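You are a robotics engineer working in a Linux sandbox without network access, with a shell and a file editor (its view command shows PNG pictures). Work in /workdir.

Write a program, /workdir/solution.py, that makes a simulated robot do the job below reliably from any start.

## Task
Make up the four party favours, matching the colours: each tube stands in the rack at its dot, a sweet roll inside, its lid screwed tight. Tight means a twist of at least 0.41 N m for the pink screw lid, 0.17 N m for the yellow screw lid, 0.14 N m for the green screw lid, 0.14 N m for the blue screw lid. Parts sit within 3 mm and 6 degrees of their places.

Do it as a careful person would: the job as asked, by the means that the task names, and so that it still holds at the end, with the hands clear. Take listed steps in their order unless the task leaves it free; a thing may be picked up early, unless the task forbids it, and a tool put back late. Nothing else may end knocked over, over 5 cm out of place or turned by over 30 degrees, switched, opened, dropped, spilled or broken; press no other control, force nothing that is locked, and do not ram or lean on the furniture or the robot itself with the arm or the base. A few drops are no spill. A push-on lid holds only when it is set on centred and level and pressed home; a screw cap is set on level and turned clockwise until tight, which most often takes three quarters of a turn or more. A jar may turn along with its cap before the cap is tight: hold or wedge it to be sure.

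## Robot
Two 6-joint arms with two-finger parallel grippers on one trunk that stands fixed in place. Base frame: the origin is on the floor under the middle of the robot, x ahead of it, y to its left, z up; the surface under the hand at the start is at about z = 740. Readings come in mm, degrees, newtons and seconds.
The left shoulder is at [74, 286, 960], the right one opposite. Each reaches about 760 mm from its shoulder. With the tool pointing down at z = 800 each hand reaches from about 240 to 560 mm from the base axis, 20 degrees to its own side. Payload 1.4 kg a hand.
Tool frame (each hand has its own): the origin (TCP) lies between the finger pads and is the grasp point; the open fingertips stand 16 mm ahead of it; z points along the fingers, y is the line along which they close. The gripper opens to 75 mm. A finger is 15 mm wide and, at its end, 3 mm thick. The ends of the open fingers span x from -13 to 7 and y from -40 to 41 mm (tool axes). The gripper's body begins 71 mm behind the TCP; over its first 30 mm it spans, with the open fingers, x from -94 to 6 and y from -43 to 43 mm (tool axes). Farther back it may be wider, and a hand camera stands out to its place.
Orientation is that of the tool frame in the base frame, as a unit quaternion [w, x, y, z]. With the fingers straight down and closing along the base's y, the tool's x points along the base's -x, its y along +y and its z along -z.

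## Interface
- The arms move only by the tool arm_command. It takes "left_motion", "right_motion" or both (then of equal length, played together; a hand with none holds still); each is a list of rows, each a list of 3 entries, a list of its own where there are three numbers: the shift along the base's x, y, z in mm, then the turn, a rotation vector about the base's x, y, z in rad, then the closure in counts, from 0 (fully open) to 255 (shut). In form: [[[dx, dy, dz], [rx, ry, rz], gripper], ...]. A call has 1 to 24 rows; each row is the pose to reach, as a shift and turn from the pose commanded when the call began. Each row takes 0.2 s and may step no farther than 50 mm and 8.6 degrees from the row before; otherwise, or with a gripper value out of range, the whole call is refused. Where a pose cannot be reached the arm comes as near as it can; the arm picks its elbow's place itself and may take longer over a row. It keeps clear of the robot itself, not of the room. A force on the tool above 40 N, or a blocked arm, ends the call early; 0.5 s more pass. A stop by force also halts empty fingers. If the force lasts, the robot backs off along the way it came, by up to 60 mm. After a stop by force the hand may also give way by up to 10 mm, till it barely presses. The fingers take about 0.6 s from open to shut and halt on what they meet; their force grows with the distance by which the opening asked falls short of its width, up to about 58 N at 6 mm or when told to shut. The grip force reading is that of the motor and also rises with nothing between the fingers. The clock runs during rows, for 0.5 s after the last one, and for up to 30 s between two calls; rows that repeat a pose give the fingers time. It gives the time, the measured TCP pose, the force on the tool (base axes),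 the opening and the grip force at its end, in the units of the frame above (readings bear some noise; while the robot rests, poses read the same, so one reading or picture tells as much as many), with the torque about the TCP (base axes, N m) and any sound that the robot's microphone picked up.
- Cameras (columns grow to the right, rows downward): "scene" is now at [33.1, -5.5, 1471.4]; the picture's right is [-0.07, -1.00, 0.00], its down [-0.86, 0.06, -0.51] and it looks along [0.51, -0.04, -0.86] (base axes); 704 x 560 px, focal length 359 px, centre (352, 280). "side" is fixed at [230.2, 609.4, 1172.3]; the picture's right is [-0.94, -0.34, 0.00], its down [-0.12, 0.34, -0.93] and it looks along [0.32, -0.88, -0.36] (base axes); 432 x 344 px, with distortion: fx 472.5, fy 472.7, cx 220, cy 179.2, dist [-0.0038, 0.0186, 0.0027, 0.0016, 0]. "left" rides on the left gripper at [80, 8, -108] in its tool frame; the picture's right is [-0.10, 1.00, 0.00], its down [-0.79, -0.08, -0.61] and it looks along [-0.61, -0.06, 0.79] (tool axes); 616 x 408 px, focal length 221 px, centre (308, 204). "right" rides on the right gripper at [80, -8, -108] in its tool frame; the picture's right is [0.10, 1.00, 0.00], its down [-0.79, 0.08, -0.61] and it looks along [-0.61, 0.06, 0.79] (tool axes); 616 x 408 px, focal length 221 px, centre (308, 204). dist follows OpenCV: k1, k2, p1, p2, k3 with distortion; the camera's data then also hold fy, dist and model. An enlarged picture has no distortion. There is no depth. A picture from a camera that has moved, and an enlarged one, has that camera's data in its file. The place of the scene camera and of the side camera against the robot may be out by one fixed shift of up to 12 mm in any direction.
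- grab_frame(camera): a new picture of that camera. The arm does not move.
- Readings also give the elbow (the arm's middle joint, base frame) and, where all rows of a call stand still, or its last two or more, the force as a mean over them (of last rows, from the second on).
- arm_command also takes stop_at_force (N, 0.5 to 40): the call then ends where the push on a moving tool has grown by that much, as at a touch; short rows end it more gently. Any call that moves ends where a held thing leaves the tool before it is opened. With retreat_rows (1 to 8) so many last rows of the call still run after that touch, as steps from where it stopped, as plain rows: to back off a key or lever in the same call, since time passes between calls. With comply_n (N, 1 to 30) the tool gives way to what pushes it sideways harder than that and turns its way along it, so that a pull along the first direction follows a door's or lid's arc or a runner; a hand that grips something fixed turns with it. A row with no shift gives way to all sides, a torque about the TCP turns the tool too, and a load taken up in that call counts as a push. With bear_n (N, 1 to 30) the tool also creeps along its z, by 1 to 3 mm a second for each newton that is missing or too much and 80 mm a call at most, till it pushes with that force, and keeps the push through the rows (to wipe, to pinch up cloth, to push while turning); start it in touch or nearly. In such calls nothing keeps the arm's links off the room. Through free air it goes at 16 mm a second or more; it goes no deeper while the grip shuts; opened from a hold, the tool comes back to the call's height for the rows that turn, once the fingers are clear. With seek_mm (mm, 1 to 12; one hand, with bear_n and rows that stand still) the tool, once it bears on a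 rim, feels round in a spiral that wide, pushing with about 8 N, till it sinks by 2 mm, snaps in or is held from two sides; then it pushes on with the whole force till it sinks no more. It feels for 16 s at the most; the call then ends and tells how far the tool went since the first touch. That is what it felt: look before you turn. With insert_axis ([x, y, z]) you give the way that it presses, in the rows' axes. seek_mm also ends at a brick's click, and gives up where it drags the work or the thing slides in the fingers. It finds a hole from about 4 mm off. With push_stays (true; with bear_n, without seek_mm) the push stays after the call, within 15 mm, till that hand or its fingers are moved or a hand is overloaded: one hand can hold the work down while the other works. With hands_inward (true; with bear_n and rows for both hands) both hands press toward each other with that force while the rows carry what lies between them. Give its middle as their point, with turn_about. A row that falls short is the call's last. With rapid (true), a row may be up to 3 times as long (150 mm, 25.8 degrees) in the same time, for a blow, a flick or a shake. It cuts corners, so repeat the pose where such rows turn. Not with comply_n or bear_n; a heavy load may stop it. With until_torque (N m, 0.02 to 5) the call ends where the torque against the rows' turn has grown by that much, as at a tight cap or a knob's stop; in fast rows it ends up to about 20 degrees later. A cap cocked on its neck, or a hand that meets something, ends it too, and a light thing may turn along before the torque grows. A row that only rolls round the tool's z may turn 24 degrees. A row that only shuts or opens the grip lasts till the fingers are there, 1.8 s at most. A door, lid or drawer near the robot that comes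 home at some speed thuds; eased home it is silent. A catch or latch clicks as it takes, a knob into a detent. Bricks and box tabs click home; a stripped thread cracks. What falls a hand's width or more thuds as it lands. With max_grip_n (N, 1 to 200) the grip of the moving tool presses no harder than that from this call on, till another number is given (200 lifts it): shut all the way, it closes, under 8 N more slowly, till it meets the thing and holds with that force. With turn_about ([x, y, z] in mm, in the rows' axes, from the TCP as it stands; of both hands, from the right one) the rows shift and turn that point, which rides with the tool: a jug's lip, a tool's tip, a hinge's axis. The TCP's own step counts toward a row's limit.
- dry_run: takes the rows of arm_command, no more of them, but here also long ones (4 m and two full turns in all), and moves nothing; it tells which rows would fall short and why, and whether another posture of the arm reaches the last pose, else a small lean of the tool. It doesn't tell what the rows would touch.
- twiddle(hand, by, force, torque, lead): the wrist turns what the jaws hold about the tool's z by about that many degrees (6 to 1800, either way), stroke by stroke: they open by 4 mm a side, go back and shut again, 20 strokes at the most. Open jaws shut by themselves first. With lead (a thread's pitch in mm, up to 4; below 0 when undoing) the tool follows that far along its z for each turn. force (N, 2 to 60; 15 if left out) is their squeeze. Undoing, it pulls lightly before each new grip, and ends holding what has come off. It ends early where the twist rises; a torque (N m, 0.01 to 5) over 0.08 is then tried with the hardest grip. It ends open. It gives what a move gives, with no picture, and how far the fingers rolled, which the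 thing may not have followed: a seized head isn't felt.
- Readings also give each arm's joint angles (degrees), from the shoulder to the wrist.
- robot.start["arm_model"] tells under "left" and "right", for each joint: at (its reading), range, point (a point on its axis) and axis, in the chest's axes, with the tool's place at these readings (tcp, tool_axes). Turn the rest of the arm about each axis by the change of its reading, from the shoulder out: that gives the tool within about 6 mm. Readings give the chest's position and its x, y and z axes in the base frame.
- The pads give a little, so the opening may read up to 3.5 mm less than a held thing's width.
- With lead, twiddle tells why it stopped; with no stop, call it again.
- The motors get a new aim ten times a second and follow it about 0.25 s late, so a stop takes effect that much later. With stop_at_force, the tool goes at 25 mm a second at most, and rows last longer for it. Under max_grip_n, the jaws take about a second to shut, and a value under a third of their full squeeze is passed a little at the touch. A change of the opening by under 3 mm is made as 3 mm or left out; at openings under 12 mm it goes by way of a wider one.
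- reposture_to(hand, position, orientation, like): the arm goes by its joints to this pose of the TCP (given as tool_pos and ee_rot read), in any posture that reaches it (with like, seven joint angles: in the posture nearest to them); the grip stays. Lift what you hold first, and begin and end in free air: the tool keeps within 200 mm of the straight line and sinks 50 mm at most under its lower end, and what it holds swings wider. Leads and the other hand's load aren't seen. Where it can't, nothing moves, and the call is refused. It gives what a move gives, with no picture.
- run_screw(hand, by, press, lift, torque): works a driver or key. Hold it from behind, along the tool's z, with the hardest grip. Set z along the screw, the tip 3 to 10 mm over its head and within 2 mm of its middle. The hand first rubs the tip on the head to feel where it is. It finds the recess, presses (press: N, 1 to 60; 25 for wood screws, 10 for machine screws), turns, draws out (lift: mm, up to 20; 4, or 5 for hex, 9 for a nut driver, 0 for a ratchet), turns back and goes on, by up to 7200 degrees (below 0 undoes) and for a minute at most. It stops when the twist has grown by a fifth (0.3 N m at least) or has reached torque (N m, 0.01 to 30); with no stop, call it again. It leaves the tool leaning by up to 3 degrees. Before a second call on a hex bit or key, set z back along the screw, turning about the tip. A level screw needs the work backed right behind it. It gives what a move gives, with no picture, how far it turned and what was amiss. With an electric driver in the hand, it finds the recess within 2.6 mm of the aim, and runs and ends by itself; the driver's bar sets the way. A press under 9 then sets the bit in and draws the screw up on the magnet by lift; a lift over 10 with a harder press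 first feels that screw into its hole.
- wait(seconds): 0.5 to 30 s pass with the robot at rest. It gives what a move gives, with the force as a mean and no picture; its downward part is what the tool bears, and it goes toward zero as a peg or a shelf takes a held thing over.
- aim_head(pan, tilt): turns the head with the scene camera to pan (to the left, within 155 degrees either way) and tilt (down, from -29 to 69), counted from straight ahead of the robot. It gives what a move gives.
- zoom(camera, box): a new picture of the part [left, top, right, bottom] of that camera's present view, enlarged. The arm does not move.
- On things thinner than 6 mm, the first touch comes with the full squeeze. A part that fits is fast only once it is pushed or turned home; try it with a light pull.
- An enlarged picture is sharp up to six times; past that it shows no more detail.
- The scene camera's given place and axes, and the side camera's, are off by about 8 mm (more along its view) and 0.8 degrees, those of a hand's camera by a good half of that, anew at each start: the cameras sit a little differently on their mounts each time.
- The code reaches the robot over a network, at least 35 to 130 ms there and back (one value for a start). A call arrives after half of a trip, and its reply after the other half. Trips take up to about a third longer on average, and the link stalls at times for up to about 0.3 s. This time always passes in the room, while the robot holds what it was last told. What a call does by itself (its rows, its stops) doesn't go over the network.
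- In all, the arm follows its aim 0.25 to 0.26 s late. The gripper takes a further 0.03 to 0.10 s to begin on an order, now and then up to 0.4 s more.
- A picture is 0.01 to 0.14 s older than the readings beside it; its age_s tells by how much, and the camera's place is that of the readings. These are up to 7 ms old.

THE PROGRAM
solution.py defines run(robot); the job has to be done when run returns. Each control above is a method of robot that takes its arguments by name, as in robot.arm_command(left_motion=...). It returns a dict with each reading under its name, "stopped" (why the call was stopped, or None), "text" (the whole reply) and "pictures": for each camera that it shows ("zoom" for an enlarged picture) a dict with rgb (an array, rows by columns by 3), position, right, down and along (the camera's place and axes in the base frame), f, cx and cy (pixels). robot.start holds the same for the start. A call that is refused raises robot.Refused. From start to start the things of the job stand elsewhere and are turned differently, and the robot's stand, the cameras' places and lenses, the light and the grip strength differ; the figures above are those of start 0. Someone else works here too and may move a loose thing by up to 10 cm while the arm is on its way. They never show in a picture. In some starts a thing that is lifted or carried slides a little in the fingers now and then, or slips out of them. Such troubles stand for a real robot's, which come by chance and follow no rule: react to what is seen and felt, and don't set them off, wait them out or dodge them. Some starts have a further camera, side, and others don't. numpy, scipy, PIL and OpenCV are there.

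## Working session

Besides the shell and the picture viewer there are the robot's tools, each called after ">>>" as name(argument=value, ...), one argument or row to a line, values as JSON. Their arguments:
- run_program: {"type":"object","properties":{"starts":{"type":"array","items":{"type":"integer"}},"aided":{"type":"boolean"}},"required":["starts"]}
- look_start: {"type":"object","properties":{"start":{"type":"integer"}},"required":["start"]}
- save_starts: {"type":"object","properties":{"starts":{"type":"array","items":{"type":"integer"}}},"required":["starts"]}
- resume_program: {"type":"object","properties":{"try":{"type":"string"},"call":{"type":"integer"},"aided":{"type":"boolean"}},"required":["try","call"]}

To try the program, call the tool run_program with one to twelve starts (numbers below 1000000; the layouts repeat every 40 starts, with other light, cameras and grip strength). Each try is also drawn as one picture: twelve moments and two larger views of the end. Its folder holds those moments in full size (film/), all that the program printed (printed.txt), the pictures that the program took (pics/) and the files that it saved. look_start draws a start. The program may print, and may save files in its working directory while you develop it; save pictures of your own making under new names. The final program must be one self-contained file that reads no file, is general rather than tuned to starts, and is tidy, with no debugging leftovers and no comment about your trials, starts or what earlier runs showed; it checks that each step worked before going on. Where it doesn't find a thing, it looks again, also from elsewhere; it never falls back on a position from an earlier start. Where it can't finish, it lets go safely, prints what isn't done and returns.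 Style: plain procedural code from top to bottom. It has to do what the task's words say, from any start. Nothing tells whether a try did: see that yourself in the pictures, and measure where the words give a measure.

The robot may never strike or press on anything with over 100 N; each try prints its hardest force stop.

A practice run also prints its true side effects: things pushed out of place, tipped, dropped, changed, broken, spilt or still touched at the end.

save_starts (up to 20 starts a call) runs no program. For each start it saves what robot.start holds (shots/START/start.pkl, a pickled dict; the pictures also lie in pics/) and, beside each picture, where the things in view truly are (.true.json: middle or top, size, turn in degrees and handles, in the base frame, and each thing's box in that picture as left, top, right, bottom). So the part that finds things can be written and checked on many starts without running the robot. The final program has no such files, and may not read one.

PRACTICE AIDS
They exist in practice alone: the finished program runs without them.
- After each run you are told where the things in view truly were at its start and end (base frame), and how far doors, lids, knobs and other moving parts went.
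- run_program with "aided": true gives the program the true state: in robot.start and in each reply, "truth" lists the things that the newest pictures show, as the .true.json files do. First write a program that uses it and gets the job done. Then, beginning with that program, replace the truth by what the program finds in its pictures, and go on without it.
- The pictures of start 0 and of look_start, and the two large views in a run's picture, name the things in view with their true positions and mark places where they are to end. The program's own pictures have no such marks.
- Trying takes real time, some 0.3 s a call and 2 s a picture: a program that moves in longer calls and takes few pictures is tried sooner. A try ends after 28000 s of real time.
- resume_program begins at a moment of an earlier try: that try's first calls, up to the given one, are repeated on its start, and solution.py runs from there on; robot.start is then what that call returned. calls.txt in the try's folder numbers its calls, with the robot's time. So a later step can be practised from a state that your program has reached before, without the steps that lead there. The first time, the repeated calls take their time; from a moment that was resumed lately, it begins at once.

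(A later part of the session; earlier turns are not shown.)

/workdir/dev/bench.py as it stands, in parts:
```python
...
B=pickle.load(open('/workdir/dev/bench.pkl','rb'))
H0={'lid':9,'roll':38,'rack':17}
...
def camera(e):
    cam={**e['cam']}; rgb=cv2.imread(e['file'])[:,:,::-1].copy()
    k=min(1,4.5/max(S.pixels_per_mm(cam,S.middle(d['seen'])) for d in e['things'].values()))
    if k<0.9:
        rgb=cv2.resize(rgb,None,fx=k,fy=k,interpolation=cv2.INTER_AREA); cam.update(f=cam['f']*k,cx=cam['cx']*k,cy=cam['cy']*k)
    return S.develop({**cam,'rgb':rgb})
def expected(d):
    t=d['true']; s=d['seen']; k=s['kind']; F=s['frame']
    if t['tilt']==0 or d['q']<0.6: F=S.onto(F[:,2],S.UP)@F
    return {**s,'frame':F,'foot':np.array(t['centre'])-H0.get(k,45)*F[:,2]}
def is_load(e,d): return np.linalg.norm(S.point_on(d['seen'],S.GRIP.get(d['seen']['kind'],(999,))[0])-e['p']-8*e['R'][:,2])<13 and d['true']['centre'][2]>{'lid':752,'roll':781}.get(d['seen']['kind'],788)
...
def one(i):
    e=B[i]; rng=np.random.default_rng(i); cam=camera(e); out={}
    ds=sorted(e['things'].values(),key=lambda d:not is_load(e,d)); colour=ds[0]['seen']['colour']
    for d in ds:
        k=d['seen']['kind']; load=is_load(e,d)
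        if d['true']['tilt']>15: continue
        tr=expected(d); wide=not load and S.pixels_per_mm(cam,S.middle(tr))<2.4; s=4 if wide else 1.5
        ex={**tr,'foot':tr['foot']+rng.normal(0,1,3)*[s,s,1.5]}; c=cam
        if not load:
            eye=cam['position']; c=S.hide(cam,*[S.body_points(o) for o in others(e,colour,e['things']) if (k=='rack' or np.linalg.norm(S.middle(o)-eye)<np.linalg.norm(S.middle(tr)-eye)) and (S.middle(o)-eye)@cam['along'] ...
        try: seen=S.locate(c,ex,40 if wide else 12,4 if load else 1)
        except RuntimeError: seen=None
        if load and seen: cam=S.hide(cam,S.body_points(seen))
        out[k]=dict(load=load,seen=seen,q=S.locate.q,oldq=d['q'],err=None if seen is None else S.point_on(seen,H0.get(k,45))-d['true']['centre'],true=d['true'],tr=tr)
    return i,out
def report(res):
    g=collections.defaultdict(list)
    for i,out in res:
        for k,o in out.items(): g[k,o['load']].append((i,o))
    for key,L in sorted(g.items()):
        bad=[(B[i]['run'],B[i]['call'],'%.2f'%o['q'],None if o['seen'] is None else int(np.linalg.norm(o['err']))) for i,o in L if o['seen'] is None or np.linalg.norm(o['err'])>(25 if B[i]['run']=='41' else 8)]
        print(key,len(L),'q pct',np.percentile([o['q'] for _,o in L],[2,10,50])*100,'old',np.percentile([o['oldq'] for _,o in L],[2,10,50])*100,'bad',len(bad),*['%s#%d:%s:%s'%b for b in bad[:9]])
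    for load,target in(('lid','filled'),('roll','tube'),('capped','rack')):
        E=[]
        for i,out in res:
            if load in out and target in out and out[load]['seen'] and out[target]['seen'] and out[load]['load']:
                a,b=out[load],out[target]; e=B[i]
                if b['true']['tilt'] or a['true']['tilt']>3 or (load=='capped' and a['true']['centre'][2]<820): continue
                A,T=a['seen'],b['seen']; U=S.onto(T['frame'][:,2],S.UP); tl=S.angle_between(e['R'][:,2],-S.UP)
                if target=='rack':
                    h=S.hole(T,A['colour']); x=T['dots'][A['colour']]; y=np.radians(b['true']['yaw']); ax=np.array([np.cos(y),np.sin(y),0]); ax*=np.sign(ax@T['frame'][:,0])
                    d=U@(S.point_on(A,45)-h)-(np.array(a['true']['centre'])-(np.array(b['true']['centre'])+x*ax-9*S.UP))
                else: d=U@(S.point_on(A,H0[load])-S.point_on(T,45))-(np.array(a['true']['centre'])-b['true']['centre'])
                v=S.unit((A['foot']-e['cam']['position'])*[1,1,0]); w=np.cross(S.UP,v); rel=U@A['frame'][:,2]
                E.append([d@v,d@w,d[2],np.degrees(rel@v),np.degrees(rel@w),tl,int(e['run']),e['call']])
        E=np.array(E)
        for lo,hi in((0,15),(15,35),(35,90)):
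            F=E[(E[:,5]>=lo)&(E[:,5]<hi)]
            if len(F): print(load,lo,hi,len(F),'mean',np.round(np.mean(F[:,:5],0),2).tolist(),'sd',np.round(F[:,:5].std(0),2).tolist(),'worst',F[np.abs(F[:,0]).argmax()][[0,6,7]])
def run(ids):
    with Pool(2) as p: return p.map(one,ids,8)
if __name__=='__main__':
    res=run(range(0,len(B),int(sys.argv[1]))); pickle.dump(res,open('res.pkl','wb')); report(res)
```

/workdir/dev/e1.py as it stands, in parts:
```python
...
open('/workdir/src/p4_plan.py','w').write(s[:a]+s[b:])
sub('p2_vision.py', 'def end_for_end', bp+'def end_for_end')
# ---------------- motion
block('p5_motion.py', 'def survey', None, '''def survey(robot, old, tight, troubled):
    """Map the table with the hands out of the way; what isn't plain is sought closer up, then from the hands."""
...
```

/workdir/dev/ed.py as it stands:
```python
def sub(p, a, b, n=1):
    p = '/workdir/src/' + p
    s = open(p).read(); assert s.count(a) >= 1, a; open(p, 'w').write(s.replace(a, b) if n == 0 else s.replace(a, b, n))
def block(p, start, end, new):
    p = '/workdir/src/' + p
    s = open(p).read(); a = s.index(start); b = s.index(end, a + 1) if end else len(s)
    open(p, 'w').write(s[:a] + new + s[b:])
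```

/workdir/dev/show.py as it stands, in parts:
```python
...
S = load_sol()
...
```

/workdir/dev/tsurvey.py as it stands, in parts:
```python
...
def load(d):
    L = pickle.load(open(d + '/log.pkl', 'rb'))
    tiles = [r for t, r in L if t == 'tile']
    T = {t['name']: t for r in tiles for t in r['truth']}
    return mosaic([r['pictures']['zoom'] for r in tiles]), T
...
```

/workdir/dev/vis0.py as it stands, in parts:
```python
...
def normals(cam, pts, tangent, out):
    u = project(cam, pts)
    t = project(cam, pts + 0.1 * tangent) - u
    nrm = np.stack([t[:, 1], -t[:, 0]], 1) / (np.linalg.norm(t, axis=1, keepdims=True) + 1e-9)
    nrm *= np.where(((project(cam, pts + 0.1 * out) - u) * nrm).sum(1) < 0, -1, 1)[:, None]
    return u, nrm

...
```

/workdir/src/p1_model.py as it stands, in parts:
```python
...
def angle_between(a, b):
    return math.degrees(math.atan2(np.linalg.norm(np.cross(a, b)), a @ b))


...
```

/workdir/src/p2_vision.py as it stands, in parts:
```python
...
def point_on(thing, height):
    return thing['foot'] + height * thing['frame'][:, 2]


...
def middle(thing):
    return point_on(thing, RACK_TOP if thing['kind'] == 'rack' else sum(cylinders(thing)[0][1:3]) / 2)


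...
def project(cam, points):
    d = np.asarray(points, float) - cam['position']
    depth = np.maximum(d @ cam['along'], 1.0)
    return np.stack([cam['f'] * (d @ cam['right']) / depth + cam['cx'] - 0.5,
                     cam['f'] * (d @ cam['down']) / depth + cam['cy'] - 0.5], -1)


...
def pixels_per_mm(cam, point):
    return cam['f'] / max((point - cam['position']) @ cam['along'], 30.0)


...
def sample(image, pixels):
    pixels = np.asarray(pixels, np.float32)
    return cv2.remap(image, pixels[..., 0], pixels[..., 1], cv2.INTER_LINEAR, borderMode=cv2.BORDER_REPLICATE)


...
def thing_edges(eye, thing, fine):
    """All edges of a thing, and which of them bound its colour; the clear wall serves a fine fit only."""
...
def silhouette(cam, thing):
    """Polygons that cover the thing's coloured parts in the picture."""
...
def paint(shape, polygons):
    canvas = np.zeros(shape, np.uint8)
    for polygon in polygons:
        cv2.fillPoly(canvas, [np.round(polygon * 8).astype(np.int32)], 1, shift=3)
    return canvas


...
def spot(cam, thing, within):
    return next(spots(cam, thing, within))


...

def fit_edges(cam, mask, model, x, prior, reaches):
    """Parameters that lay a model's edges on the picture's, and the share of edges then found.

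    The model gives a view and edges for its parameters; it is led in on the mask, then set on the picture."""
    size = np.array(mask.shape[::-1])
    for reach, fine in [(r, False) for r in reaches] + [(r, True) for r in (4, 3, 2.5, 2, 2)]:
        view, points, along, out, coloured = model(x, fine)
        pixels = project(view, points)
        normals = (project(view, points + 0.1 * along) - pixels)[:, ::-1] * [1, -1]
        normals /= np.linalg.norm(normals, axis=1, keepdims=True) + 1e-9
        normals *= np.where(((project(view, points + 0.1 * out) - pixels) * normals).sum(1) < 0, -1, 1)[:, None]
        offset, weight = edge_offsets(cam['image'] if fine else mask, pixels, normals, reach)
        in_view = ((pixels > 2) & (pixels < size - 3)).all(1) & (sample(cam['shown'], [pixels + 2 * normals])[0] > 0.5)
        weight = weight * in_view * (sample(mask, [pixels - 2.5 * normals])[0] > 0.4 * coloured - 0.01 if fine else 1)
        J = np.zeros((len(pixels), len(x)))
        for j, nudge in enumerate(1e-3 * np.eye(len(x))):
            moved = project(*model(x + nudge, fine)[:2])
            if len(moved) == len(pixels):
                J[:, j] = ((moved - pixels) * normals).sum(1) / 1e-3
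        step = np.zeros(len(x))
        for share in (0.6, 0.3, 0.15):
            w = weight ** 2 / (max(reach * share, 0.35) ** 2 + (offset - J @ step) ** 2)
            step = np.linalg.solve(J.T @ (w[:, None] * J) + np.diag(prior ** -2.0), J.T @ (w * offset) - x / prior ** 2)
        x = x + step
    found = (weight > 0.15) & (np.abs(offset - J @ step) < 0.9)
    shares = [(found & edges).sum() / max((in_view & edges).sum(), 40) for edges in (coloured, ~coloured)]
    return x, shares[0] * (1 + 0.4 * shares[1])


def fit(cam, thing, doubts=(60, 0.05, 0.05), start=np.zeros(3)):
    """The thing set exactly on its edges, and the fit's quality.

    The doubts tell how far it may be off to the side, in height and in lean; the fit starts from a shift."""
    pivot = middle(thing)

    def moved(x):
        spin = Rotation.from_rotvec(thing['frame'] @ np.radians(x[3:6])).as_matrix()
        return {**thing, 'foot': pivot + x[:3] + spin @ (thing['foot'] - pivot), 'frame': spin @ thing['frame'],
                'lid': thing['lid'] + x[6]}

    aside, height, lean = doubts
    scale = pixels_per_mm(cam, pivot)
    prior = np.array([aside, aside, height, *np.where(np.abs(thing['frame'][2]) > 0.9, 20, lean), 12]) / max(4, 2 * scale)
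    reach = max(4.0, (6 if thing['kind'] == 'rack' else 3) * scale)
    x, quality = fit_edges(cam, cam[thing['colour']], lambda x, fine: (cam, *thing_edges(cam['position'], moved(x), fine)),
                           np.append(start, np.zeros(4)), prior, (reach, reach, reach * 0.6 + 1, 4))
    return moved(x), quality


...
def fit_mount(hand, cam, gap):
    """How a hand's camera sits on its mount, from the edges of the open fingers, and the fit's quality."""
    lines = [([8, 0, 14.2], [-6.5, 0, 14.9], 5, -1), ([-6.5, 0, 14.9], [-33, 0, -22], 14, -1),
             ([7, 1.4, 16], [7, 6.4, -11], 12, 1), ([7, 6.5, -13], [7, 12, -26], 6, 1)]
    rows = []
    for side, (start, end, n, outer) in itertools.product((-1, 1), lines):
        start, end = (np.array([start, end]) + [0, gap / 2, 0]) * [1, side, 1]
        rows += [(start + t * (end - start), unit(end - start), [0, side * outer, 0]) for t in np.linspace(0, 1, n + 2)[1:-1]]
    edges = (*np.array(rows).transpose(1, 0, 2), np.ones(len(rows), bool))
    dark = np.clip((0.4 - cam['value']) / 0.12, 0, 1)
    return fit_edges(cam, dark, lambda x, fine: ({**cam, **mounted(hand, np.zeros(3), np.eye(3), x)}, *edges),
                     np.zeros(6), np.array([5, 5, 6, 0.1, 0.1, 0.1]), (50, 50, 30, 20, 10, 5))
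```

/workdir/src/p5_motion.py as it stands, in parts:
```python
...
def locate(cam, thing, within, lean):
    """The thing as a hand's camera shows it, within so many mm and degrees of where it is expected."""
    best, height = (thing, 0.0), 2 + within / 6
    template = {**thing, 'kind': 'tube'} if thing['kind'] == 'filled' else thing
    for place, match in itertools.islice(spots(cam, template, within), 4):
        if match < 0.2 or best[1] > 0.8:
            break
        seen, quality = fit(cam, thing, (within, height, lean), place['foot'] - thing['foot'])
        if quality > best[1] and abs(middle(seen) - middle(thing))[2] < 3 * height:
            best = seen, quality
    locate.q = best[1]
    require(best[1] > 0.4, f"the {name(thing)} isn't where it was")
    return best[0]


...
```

View /workdir/dev/m.png

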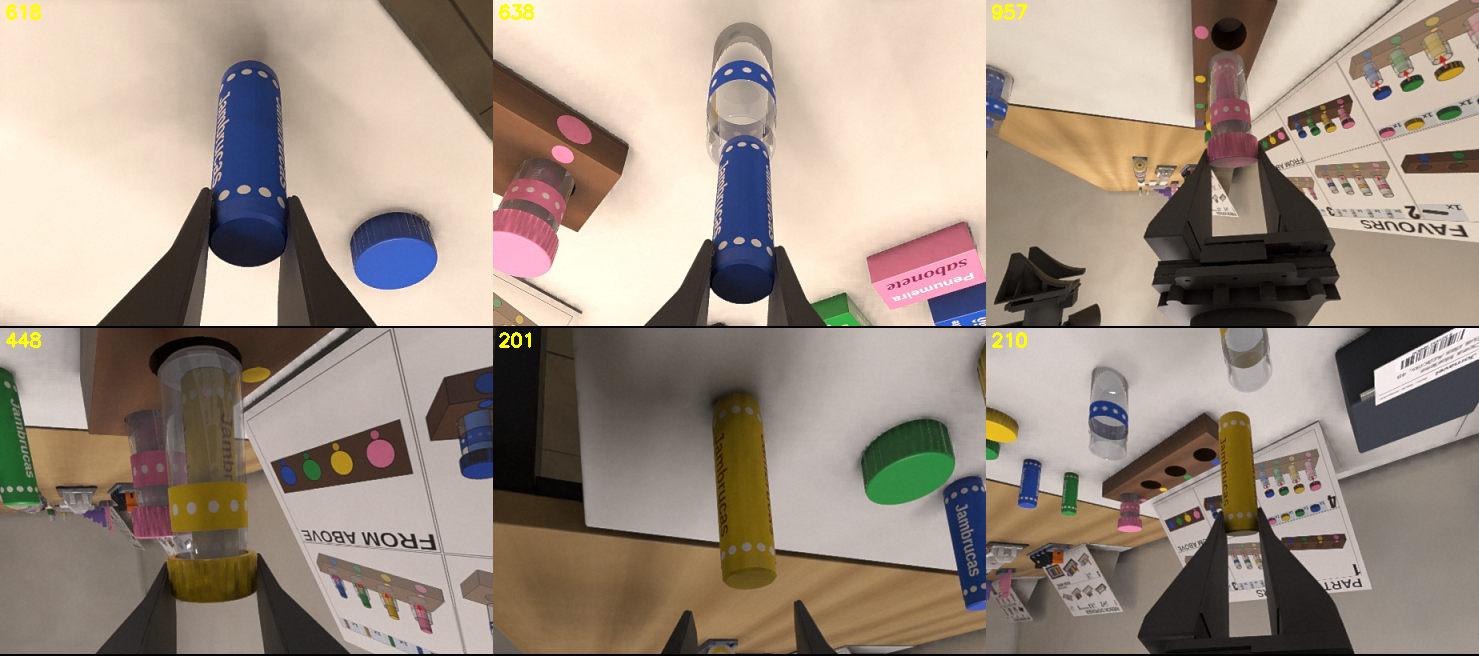

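```bash
cd /workdir/dev; cat > var.py <<'E'
from bench import *
import bench
from scipy.ndimage import maximum_filter1d
mode=sys.argv[1]
def edge_offsets(image, pixels, normals, reach):
    t = np.arange(-reach - 1, reach + 1.01, 0.5)
    profile = S.sample(image, pixels[:, None] + t[None, :, None] * normals[:, None])
    if image.ndim == 3 and 'd' in mode: profile = np.linalg.norm(profile - profile[:, -1:], axis=2) / 120
    if profile.ndim == 2 and ('m' in mode or 'r' in mode and len(pixels)==92): profile = maximum_filter1d(profile, 3, axis=0)
    fall = profile[:, :-2] - profile[:, 2:]
    slope = np.linalg.norm(fall, axis=2) / 40 if profile.ndim == 3 else np.maximum(fall, 0) * 3
    t = t[1:-1]
    k = np.clip((slope * np.exp(-0.5 * (t / reach) ** 2)).argmax(1), 1, len(t) - 2)
    before, peak, after = (slope[np.arange(len(k)), k + j] for j in (-1, 0, 1))
    offset = t[k] + 0.5 * np.clip(0.5 * (before - after) / np.minimum(before - 2 * peak + after, -1e-6), -1, 1)
    return offset, np.where(np.abs(offset) < reach - 0.3, np.minimum(peak, 1), 0)
S.edge_offsets=edge_offsets
ids=[i for i,e in enumerate(B) if any(k in e['things'] for k in sys.argv[2].split(',')) and not (e['run']=='45' and e['call']>740)]
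res=run(ids); report(res); pickle.dump(res,open('res.pkl','wb'))
E
export OMP_NUM_THREADS=1 OPENBLAS_NUM_THREADS=1; for m in 0 dr dm; do echo == $m; python3 var.py $m roll,lid | grep -v capped | cut -c1-200; done
```

```text
== 0
('filled', np.False_) 285 q pct [ 81.1  91.2 102.7] old [ 42.6  96.1 103.8] bad 0
('lid', np.False_) 72 q pct [30.5 54.9 80. ] old [41.4 55.7 77.1] bad 3 40#277:0.37:None 44#69:0.26:None 47#50:0.17:None
('lid', True) 237 q pct [30.  51.4 77.1] old [39.2 51.4 67.1] bad 15 40#61:0.37:None 41#73:0.34:None 41#78:0.33:None 41#402:0.30:None 42#291:0.37:None 42#763:0.29:None 43#65:0.39:None 43#71:0.40:None 
('roll', np.False_) 74 q pct [27.2 31.8 84.8] old [46.7 52.5 85.9] bad 12 40#201:0.43:10 41#621:0.33:None 43#538:0.37:None 45#618:0.29:None 45#621:0.32:None 45#624:0.27:None 45#627:0.32:None 45#630:0.
('roll', True) 139 q pct [36.7 53.  69.6] old [43.2 54.1 67.4] bad 5 41#304:0.30:None 41#583:0.37:None 41#613:0.36:None 43#555:0.38:None 45#638:0.35:None
('tube', np.False_) 120 q pct [ 75.2  83.5 100.1] old [ 76.1  85.9 101.1] bad 3 40#210:0.00:None 41#304:0.94:30 41#613:0.84:26
lid 0 15 73 mean [0.02, -0.03, 0.17, 0.22, 0.02] sd [0.78, 0.39, 1.05, 0.62, 0.69] worst [  2.2  40.  576. ]
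lid 15 35 78 mean [-0.03, -0.03, 0.32, -0.51, 0.06] sd [0.71, 0.36, 0.66, 0.49, 0.26] worst [ -1.6  45.  248. ]
lid 35 90 5 mean [-0.22, -0.14, 0.63, -0.02, 0.02] sd [0.29, 0.28, 0.22, 0.57, 0.12] worst [ -0.5  46.  543. ]
roll 0 15 44 mean [-0.25, 0.01, 0.79, 0.22, 0.11] sd [0.76, 0.39, 1.23, 1.11, 0.58] worst [ -2.2  46.  272. ]
roll 15 35 30 mean [-0.54, 0.01, 0.76, 0.32, 0.16] sd [0.73, 0.36, 0.93, 0.67, 0.6] worst [ -2.3  45.  218. ]
roll 35 90 4 mean [-0.82, -0.14, 0.15, -0.95, -0.01] sd [0.24, 0.25, 0.23, 0.99, 0.05] worst [ -1.2  41.  648. ]
== dr
('filled', np.False_) 285 q pct [ 76.1  85.1 102.3] old [ 42.6  96.1 103.8] bad 0
('lid', np.False_) 72 q pct [29.8 50.4 77.1] old [41.4 55.7 77.1] bad 5 40#46:0.31:None 40#277:0.31:None 44#69:0.29:None 47#50:0.11:None 47#285:0.37:None
('lid', True) 237 q pct [29.6 45.7 74.3] old [39.2 51.4 67.1] bad 15 40#61:0.33:None 40#576:0.36:None 41#73:0.31:None 41#78:0.30:None 41#402:0.30:None 42#763:0.23:None 43#65:0.31:None 43#67:0.36:None 
('roll', np.False_) 74 q pct [25.5 31.5 83.2] old [46.7 52.5 85.9] bad 11 40#201:0.32:None 41#621:0.32:None 45#618:0.32:None 45#621:0.29:None 45#624:0.28:None 45#627:0.26:None 45#630:0.25:None 45#633:
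('roll', True) 139 q pct [42.4 55.4 69.6] old [43.2 54.1 67.4] bad 1 45#638:0.33:None
('tube', np.False_) 120 q pct [65.8 79.5 98.4] old [ 76.1  85.9 101.1] bad 3 40#210:0.00:None 41#304:0.93:30 41#613:0.94:26
lid 0 15 72 mean [0.05, -0.03, 0.1, 0.22, 0.03] sd [0.79, 0.4, 1.06, 0.65, 0.72] worst [ -2.  46. 315.]
lid 15 35 78 mean [-0.02, -0.02, 0.32, -0.48, 0.05] sd [0.76, 0.36, 0.64, 0.51, 0.26] worst [ -2.  40. 289.]
lid 35 90 5 mean [-0.16, -0.15, 0.59, 0.01, 0.02] sd [0.3, 0.28, 0.21, 0.57, 0.14] worst [ -0.5  46.  543. ]
roll 0 15 44 mean [-0.3, -0.01, 0.87, 0.23, 0.09] sd [0.79, 0.38, 1.16, 1.09, 0.6] worst [ -2.3  46.  272. ]
roll 15 35 31 mean [-0.8, 0.0, 0.55, 0.48, 0.19] sd [1.62, 0.36, 2.02, 0.69, 0.58] worst [ -8.9  41.  613. ]
roll 35 90 4 mean [-0.83, -0.14, 0.31, -0.63, -0.02] sd [0.26, 0.24, 0.19, 1.01, 0.07] worst [ -1.1  41.  648. ]
== dm
('filled', np.False_) 285 q pct [ 75.3  82.9 105.1] old [ 42.6  96.1 103.8] bad 1 40#54:0.65:18
('lid', np.False_) 72 q pct [39.8 60.1 81.4] old [41.4 55.7 77.1] bad 2 44#69:0.39:None 47#50:0.14:None
('lid', True) 237 q pct [32.1 58.  80. ] old [39.2 51.4 67.1] bad 11 40#61:0.30:None 41#73:0.39:None 41#78:0.33:None 41#402:0.34:None 42#763:0.26:None 43#65:0.36:None 43#67:0.34:None 43#582:0.30:None 
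('roll', np.False_) 74 q pct [25.5 31.5 83.2] old [46.7 52.5 85.9] bad 11 40#201:0.32:None 41#621:0.32:None 45#618:0.32:None 45#621:0.29:None 45#624:0.28:None 45#627:0.26:None 45#630:0.25:None 45#633:
('roll', True) 139 q pct [42.4 55.4 69.6] old [43.2 54.1 67.4] bad 1 45#638:0.33:None
('tube', np.False_) 120 q pct [61.2 76.  97.7] old [ 76.1  85.9 101.1] bad 3 40#210:0.00:None 41#304:0.93:29 41#613:0.95:25
lid 0 15 74 mean [-0.3, 0.02, 0.25, 0.24, 0.16] sd [2.34, 0.39, 1.09, 0.66, 0.75] worst [-19.1  40.   54. ]
lid 15 35 78 mean [-0.07, -0.0, 0.28, -0.4, 0.12] sd [0.9, 0.36, 0.69, 0.57, 0.3] worst [ -4.2  47.  300. ]
lid 35 90 5 mean [-0.21, -0.18, 0.55, 0.11, 0.03] sd [0.25, 0.3, 0.2, 0.5, 0.12] worst [ -0.6  46.  543. ]
roll 0 15 44 mean [-0.26, 0.01, 0.69, 0.22, 0.09] sd [0.78, 0.37, 1.23, 1.09, 0.59] worst [ -2.2  46.  272. ]
roll 15 35 31 mean [-0.64, 0.01, 0.27, 0.49, 0.18] sd [1.55, 0.36, 2.21, 0.68, 0.58] worst [ -8.2  41.  613. ]
roll 35 90 4 mean [-0.64, -0.14, 0.04, -0.67, -0.02] sd [0.22, 0.21, 0.3, 1.01, 0.06] worst [ -0.9  41.  648. ]Traceback (most recent call last):
  File "/workdir/dev/var.py", line 19, in <module>
    res=run(ids); report(res); pickle.dump(res,open('res.pkl','wb'))
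                  ~~~~~~^^^^^
  File "/workdir/dev/bench.py", line 62, in report
    F=E[(E[:,5]>=lo)&(E[:,5]<hi)]
         ~^^^^^
IndexError: too many indices for array: array is 1-dimensional, but 2 were indexed
Traceback (most recent call last):
  File "/workdir/dev/var.py", line 19, in <module>
    res=run(ids); report(res); pickle.dump(res,open('res.pkl','wb'))
                  ~~~~~~^^^^^
  File "/workdir/dev/bench.py", line 62, in report
    F=E[(E[:,5]>=lo)&(E[:,5]<hi)]
         ~^^^^^
IndexError: too many indices for array: array is 1-dimensional, but 2 were indexed
Traceback (most recent call last):
  File "/workdir/dev/var.py", line 19, in <module>
    res=run(ids); report(res); pickle.dump(res,open('res.pkl','wb'))
                  ~~~~~~^^^^^
  File "/workdir/dev/bench.py", line 62, in report
    F=E[(E[:,5]>=lo)&(E[:,5]<hi)]
         ~^^^^^
IndexError: too many indices for array: array is 1-dimensional, but 2 were indexed
```

```bash
cd /workdir/dev; sed -i 's/^        E=np.array(E)$/        E=np.array(E).reshape(-1,8)/' bench.py; cat > ov.py <<'E'
from bench import *
ims=[]
for a in sys.argv[1:]:
    run,call,k=a.split(':'); i=[j for j,e in enumerate(B) if e['run']==run and e['call']==int(call)][0]; e=B[i]; cam=camera(e); d=e['things'][k]
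    t=expected(d); t,q=S.fit(cam,t,(12,4,4 if is_load(e,d) else 1),S.spot(cam,t,12)[0]['foot']-t['foot'])
    P,A,O,C=S.thing_edges(cam['position'],t,True); u=S.project(cam,P); n=S.project(cam,P+.1*A)-u; n=n[:,::-1]*[1,-1]; n/=np.linalg.norm(n,axis=1,keepdims=True)
    n*=np.where(((S.project(cam,P+.1*O)-u)*n).sum(1)<0,-1,1)[:,None]; off,w=S.edge_offsets(cam['image'],u,n,2); m=S.sample(cam[t['colour']],[u-2.5*n])[0]>.4*C-.01
    c=(u.min(0)+u.max(0))/2; z=360/(np.ptp(u,axis=0).max()+30); M=np.array([[z,0,185-z*c[0]],[0,z,185-z*c[1]]])
    im=cv2.warpAffine(np.clip(cam['image'][:,:,::-1],0,255).astype(np.uint8),M,(370,370))
    for p,o,ww,mm in zip(u,off,w,m): cv2.circle(im,tuple((M@[*p,1]).round().astype(int)),2,(0,0,255) if not mm else (255,0,255) if ww<.15 else (0,255,255) if abs(o)>.9 else (0,255,0),-1)
    cv2.putText(im,'%s %.2f %s'%(a,q,(S.point_on(t,H0.get(k,45))-d['true']['centre']).round()),(3,14),0,.45,(255,255,255),1); ims.append(im)
while len(ims)%4: ims.append(ims[0]*0)
cv2.imwrite('m.png',np.vstack([np.hstack(ims[i:i+4]) for i in range(0,len(ims),4)]))
E
python3 ov.py 42:763:lid 41:73:lid 40:61:lid 43:65:lid 40:277:lid 45:618:roll 40:201:roll 41:621:roll
```

```text
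(no output)
```

View /workdir/dev/m.png

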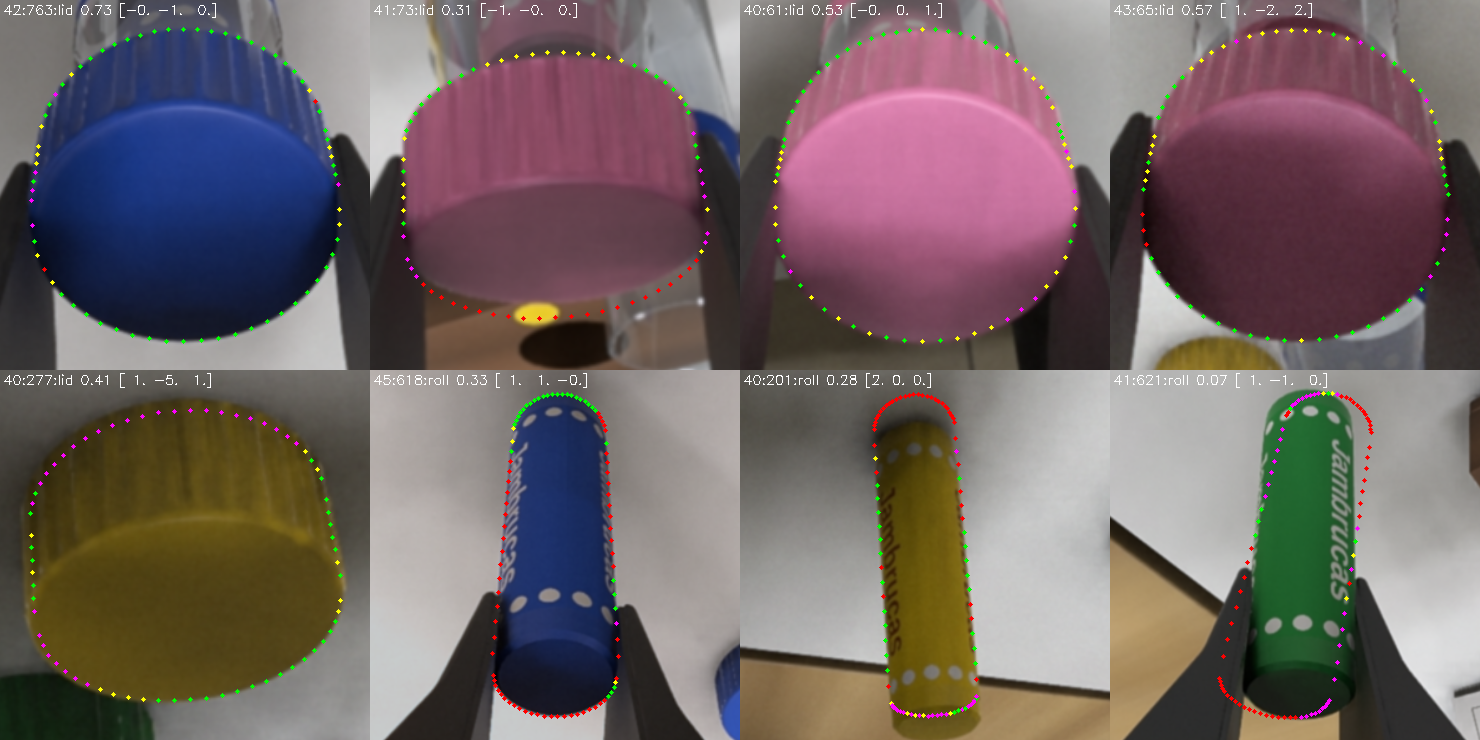

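```bash
cd /workdir/dev; cat > var.py <<'E'
from bench import *
import bench
from scipy.spatial.transform import Rotation
mode=sys.argv[1]
def likeness(cam, thing):
    scale = S.pixels_per_mm(cam, S.middle(thing))
    inside = S.paint(cam['shown'].shape, S.silhouette(cam, thing))
    depth = (cv2.distanceTransform(inside, cv2.DIST_L2, 3) - cv2.distanceTransform(1 - inside, cv2.DIST_L2, 3)) / scale
    code = np.minimum(np.sqrt(cam['image']) * K, 31).astype(int) @ [1024, 32, 1]
    own, around = (np.bincount(code[area], cam['shown'][area], 32768)[code] / max(area.sum(), 1) for area in (depth > 1, (depth < -1.5) & (depth > -7)))
    return cv2.GaussianBlur(((own + EPS * cam[thing['colour']]) / (own + around + EPS)).astype(np.float32), (0, 0), 0.8)
K=1.5 if 'k' in mode else 1.0; EPS=1e-2 if 'e' in mode else 2e-3
fit0=S.fit
def fit(cam, thing, doubts, start):
    if 'A' in mode and thing['kind'] in ('lid','roll') or 'B' in mode:
        at={**thing,'foot':thing['foot']+start}
        r=fit0({**cam,thing['colour']:likeness(cam,at)},thing,doubts,start)
        if '2' in mode and r[1]<0.8: r=max(r,fit0({**cam,thing['colour']:likeness(cam,r[0])},thing,doubts,S.middle(r[0])-S.middle(thing)),key=lambda r:r[1])
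        if 'o' in mode and r[1]<0.8: r=max(r,fit0(cam,thing,doubts,start),key=lambda r:r[1])
        return r
    return fit0(cam,thing,doubts,start)
S.fit=fit
if __name__=='__main__':
    ids=[i for i,e in enumerate(B) if any(k in e['things'] for k in sys.argv[2].split(',')) and not (e['run']=='45' and e['call']>740)]
    res=run(ids); report(res); pickle.dump(res,open('res.pkl','wb'))
E
sed -i 's/)-e\[.p.\]-8\*e\[.R.\]\[:,2\])<13 and/)-e["p"]-8*e["R"][:,2])<22 and/' bench.py
export OMP_NUM_THREADS=1 OPENBLAS_NUM_THREADS=1; for m in A A2k B2k; do echo == $m; python3 var.py $m roll,lid | grep -v -E "capped| 35 90" | sed 's/old \[[^]]*\]//' | cut -c1-170; done
```

```text
== A
('filled', np.False_) 285 q pct [ 81.1  91.2 102.7]  bad 0
('lid', np.False_) 71 q pct [30.9 58.6 81.4]  bad 3 40#46:0.34:None 44#69:0.29:None 47#50:0.13:None
('lid', True) 238 q pct [31.1 51.  80. ]  bad 14 40#61:0.30:None 41#73:0.31:None 41#78:0.30:None 41#402:0.33:None 42#763:0.37:None 42#769:0.40:None 43#67:0.37:None 43#75:
('roll', np.False_) 68 q pct [37.  61.4 90.2]  bad 3 45#624:0.36:None 45#630:0.39:None 45#647:0.30:None
('roll', True) 145 q pct [37.6 62.6 82.6]  bad 5 41#304:0.38:None 41#613:0.34:None 41#621:0.32:None 45#627:0.42:8 45#633:0.35:None
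('tube', np.False_) 120 q pct [ 75.2  85.1 100.4]  bad 3 40#210:0.00:None 41#304:0.94:30 41#613:0.84:26
lid 0 15 73 mean [0.01, -0.03, 0.18, 0.2, 0.02] sd [0.74, 0.39, 0.99, 0.64, 0.69] worst [ -2.  46. 315.]
lid 15 35 78 mean [-0.02, -0.03, 0.31, -0.5, 0.06] sd [0.72, 0.36, 0.66, 0.5, 0.27] worst [ -1.6  45.  248. ]
roll 0 15 45 mean [-0.26, 0.01, 0.93, 0.31, 0.08] sd [0.74, 0.38, 1.1, 1.08, 0.58] worst [ -2.1  46.  272. ]
roll 15 35 30 mean [-0.64, 0.0, 1.16, 0.68, 0.17] sd [0.71, 0.36, 0.74, 0.69, 0.6] worst [ -2.3  45.  218. ]
== A2k
('filled', np.False_) 285 q pct [ 81.1  91.2 102.7]  bad 0
('lid', np.False_) 71 q pct [34.3 62.9 81.4]  bad 2 44#69:0.29:None 47#50:0.17:None
('lid', True) 238 q pct [33.5 54.3 81.4]  bad 9 40#61:0.36:None 41#73:0.34:None 41#78:0.31:None 41#402:0.31:None 42#763:0.27:None 43#582:0.39:None 45#79:0.34:None 46#67:0
('roll', np.False_) 68 q pct [39.1 64.1 89.1]  bad 3 40#201:0.39:None 45#630:0.39:None 45#647:0.35:None
('roll', True) 145 q pct [40.2 68.5 81.5]  bad 3 41#304:0.39:None 41#621:0.32:None 45#633:0.40:None
('tube', np.False_) 120 q pct [ 75.2  85.1 100.4]  bad 3 40#210:0.00:None 41#304:0.94:30 41#613:0.84:26
lid 0 15 73 mean [0.0, -0.03, 0.21, 0.19, 0.01] sd [0.75, 0.39, 1.02, 0.65, 0.69] worst [ -2.  46. 315.]
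lid 15 35 78 mean [-0.02, -0.03, 0.31, -0.5, 0.06] sd [0.72, 0.36, 0.66, 0.49, 0.27] worst [ -1.6  45.  248. ]
roll 0 15 45 mean [-0.27, 0.01, 0.95, 0.3, 0.09] sd [0.74, 0.38, 1.11, 1.07, 0.58] worst [ -2.1  46.  272. ]
roll 15 35 31 mean [-0.89, -0.0, 0.98, 0.65, 0.18] sd [1.54, 0.36, 1.26, 0.71, 0.59] worst [ -8.4  41.  613. ]
== B2k
('filled', np.False_) 285 q pct [ 88.1  95.9 107.4]  bad 0
('lid', np.False_) 71 q pct [34.3 62.9 81.4]  bad 2 44#69:0.29:None 47#50:0.17:None
('lid', True) 238 q pct [33.5 54.3 81.4]  bad 9 40#61:0.36:None 41#73:0.34:None 41#78:0.31:None 41#402:0.31:None 42#763:0.27:None 43#582:0.39:None 45#79:0.34:None 46#67:0
('roll', np.False_) 68 q pct [39.1 64.1 89.1]  bad 3 40#201:0.39:None 45#630:0.39:None 45#647:0.35:None
('roll', True) 145 q pct [40.2 68.5 81.5]  bad 3 41#304:0.39:None 41#621:0.32:None 45#633:0.40:None
('tube', np.False_) 120 q pct [ 81.1  90.  105.8]  bad 3 40#210:0.00:None 41#304:0.95:30 41#613:0.89:26
lid 0 15 73 mean [0.04, -0.03, 0.13, 0.2, 0.02] sd [0.74, 0.39, 1.01, 0.65, 0.69] worst [ -2.  46. 315.]
lid 15 35 78 mean [0.05, -0.03, 0.23, -0.48, 0.06] sd [0.71, 0.36, 0.64, 0.49, 0.27] worst [ 1.6 42.  69. ]
roll 0 15 45 mean [-0.24, 0.02, 0.88, 0.31, 0.09] sd [0.74, 0.38, 1.11, 1.07, 0.58] worst [ -2.1  46.  272. ]
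roll 15 35 31 mean [-0.83, 0.0, 0.88, 0.66, 0.18] sd [1.49, 0.36, 1.32, 0.7, 0.59] worst [ -8.1  41.  613. ]
```

```bash
cd /workdir/dev; cat > ov.py <<'E'
from bench import *
res=dict(pickle.load(open('res.pkl','rb'))); ims=[]
kind=sys.argv[1]; L=sorted([(o[kind]['q'],i) for i,o in res.items() if kind in o and o[kind]['true']['tilt']<15])[:int(sys.argv[2])]
for q,i in L:
    e=B[i]; cam=camera(e); d=e['things'][kind]; t=res[i][kind]['last']; k=kind
    P,A,O,C=S.thing_edges(cam['position'],t,True); u=S.project(cam,P); n=S.project(cam,P+.1*A)-u; n=n[:,::-1]*[1,-1]; n/=np.linalg.norm(n,axis=1,keepdims=True)
    n*=np.where(((S.project(cam,P+.1*O)-u)*n).sum(1)<0,-1,1)[:,None]; off,w=S.edge_offsets(cam['image'],u,n,2); m=S.sample(cam[t['colour']],[u-2.5*n])[0]>.4*C-.01
    c=(u.min(0)+u.max(0))/2; z=360/(np.ptp(u,axis=0).max()+30); M=np.array([[z,0,185-z*c[0]],[0,z,185-z*c[1]]])
    im=cv2.warpAffine(np.clip(cam['image'][:,:,::-1],0,255).astype(np.uint8),M,(370,370))
    for p,o,ww,mm in zip(u,off,w,m): cv2.circle(im,tuple((M@[*p,1]).round().astype(int)),2,(0,0,255) if not mm else (255,0,255) if ww<.15 else (0,255,255) if abs(o)>.9 else (0,255,0),-1)
    cv2.putText(im,'%s#%d %.2f %s lean %.1f'%(e['run'],e['call'],q,(S.point_on(t,H0.get(k,45))-d['true']['centre']).round(),S.angle_between(t['frame'][:,2],S.UP)),(3,14),0,.45,(255,255,255),1); ims.append(im)
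while len(ims)%4: ims.append(ims[0]*0)
cv2.imwrite('m.png',np.vstack([np.hstack(ims[i:i+4]) for i in range(0,len(ims),4)]))
E
python3 - <<'E'
from ed import *
sub('p5_motion.py',"locate.q = best[1]","locate.last, locate.q = best")
s=open('bench.py').read().replace("q=S.locate.q,","q=S.locate.q,last=S.locate.last,"); open('bench.py','w').write(s)
E
export OMP_NUM_THREADS=1 OPENBLAS_NUM_THREADS=1; python3 var.py B2k lid >/dev/null; python3 ov.py lid 8
```

```text
(no output)
```

View /workdir/dev/m.png

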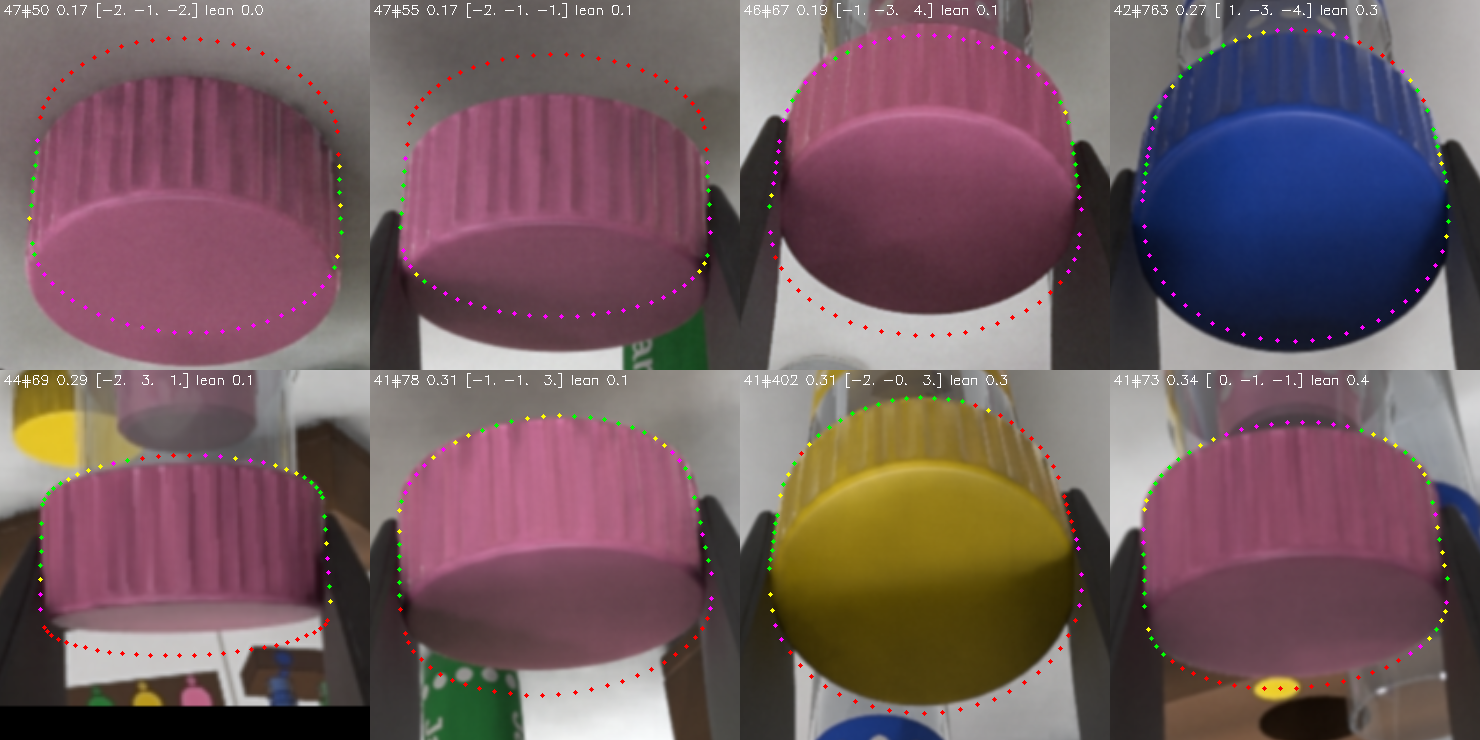

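```bash
cd /workdir/dev; python3 - <<'E'
from ed import *
sub('p2_vision.py',"w = weight ** 2 / (max(reach * share, 0.35) ** 2 + (offset - J @ step) ** 2)","w = (weight / noise) ** 2 / (1 + ((offset - J @ step) / max(reach * share, 0.35)) ** 2)")
sub('p2_vision.py',"model, x, prior, reaches):","model, x, prior, noise, reaches):")
sub('p2_vision.py',"lean), 12]) / max(4, 2 * scale)","lean), 12])")
sub('p2_vision.py',"np.append(start, np.zeros(4)), prior, (reach","np.append(start, np.zeros(4)), prior, max(1.2, scale / 2), (reach")
sub('p2_vision.py',"0.1, 0.1, 0.1]), (50","0.1, 0.1, 0.1]), 0.5, (50")
E
export OMP_NUM_THREADS=1 OPENBLAS_NUM_THREADS=1; for m in 0 Bk B2k; do echo == $m; python3 var.py $m roll,lid | grep -v -E "capped| 35 90" | sed 's/old \[[^]]*\]//' | cut -c1-170; done; python3 ov.py lid 4; cp m.png m1.png; python3 ov.py roll 4; python3 -c "
import cv2,numpy as np; cv2.imwrite('m.png',np.vstack([cv2.imread('m1.png'),cv2.imread('m.png')]))"
```

```text
== 0
('filled', np.False_) 285 q pct [ 85.7  93.4 103.7]  bad 0
('lid', np.False_) 71 q pct [56.6 70.  82.9]  bad 1 44#69:0.51:12
('lid', True) 238 q pct [60.3 67.1 80. ]  bad 1 41#78:0.39:None
('roll', np.False_) 68 q pct [32.9 63.8 88. ]  bad 5 45#618:0.33:None 45#624:0.28:None 45#630:0.37:None 45#644:0.45:15 45#647:0.33:None
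('roll', True) 145 q pct [38.9 49.3 69.6]  bad 5 41#304:0.37:None 45#621:0.39:None 45#627:0.36:None 45#633:0.37:None 45#641:0.39:None
('tube', np.False_) 120 q pct [ 74.3  85.9 100.8]  bad 3 40#210:0.00:None 41#304:1.00:28 41#613:0.99:25
lid 0 15 76 mean [-0.04, 0.0, 0.27, 0.31, -0.03] sd [0.63, 0.38, 0.81, 0.69, 0.7] worst [ -1.9  40.  567. ]
lid 15 35 78 mean [0.06, -0.01, 0.23, -0.65, 0.1] sd [0.57, 0.36, 0.6, 0.59, 0.33] worst [ -1.6  45.  248. ]
roll 0 15 44 mean [-0.24, 0.08, 0.95, 0.25, 0.16] sd [0.92, 0.4, 1.4, 1.05, 0.57] worst [ 2.9 45.  34. ]
roll 15 35 31 mean [-0.72, 0.05, 0.46, 0.54, 0.18] sd [0.96, 0.36, 2.76, 0.69, 0.58] worst [ -4.7  41.  613. ]
== Bk
('filled', np.False_) 285 q pct [ 91.8  99.7 108.2]  bad 0
('lid', np.False_) 71 q pct [54.9 68.6 84.3]  bad 1 44#69:0.43:12
('lid', True) 238 q pct [62.9 65.7 81.4]  bad 0
('roll', np.False_) 68 q pct [39.9 74.8 91.3]  bad 2 45#630:0.35:None 45#647:0.39:None
('roll', True) 145 q pct [48.1 64.1 80.4]  bad 2 41#304:0.38:None 45#633:0.48:10
('tube', np.False_) 120 q pct [ 78.6  90.9 106.1]  bad 3 40#210:0.00:None 41#304:1.04:28 41#613:1.04:26
lid 0 15 76 mean [0.0, 0.01, 0.18, 0.32, -0.01] sd [0.63, 0.39, 0.79, 0.7, 0.7] worst [-1.6 46.  87. ]
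lid 15 35 78 mean [0.19, -0.01, 0.09, -0.65, 0.1] sd [0.62, 0.36, 0.6, 0.61, 0.35] worst [  1.9  43.  784. ]
roll 0 15 45 mean [-0.31, 0.08, 1.1, 0.25, 0.13] sd [0.84, 0.38, 1.13, 1.03, 0.55] worst [ 2.9 45.  34. ]
roll 15 35 31 mean [-0.61, 0.06, 0.81, 0.71, 0.18] sd [0.67, 0.35, 1.45, 0.63, 0.6] worst [ -2.1  45.  218. ]
== B2k
('filled', np.False_) 285 q pct [ 91.8  99.7 108.2]  bad 0
('lid', np.False_) 71 q pct [57.1 71.4 84.3]  bad 1 44#69:0.43:12
('lid', True) 238 q pct [63.9 68.6 81.4]  bad 0
('roll', np.False_) 68 q pct [44.6 77.6 91.3]  bad 2 45#624:0.51:9 45#647:0.39:None
('roll', True) 145 q pct [48.1 71.7 81.5]  bad 1 45#633:0.48:10
('tube', np.False_) 120 q pct [ 78.6  90.9 106.6]  bad 3 40#210:0.00:None 41#304:1.10:28 41#613:1.04:26
lid 0 15 76 mean [0.01, 0.01, 0.17, 0.32, -0.01] sd [0.63, 0.39, 0.79, 0.7, 0.71] worst [-1.6 46.  87. ]
lid 15 35 78 mean [0.19, -0.01, 0.09, -0.66, 0.1] sd [0.61, 0.36, 0.6, 0.62, 0.35] worst [  1.9  43.  784. ]
roll 0 15 45 mean [-0.32, 0.08, 1.1, 0.25, 0.13] sd [0.83, 0.37, 1.13, 1.03, 0.55] worst [ 2.8 45.  34. ]
roll 15 35 31 mean [-0.6, 0.06, 0.79, 0.71, 0.2] sd [0.67, 0.35, 1.44, 0.62, 0.59] worst [ -2.1  45.  218. ]
```

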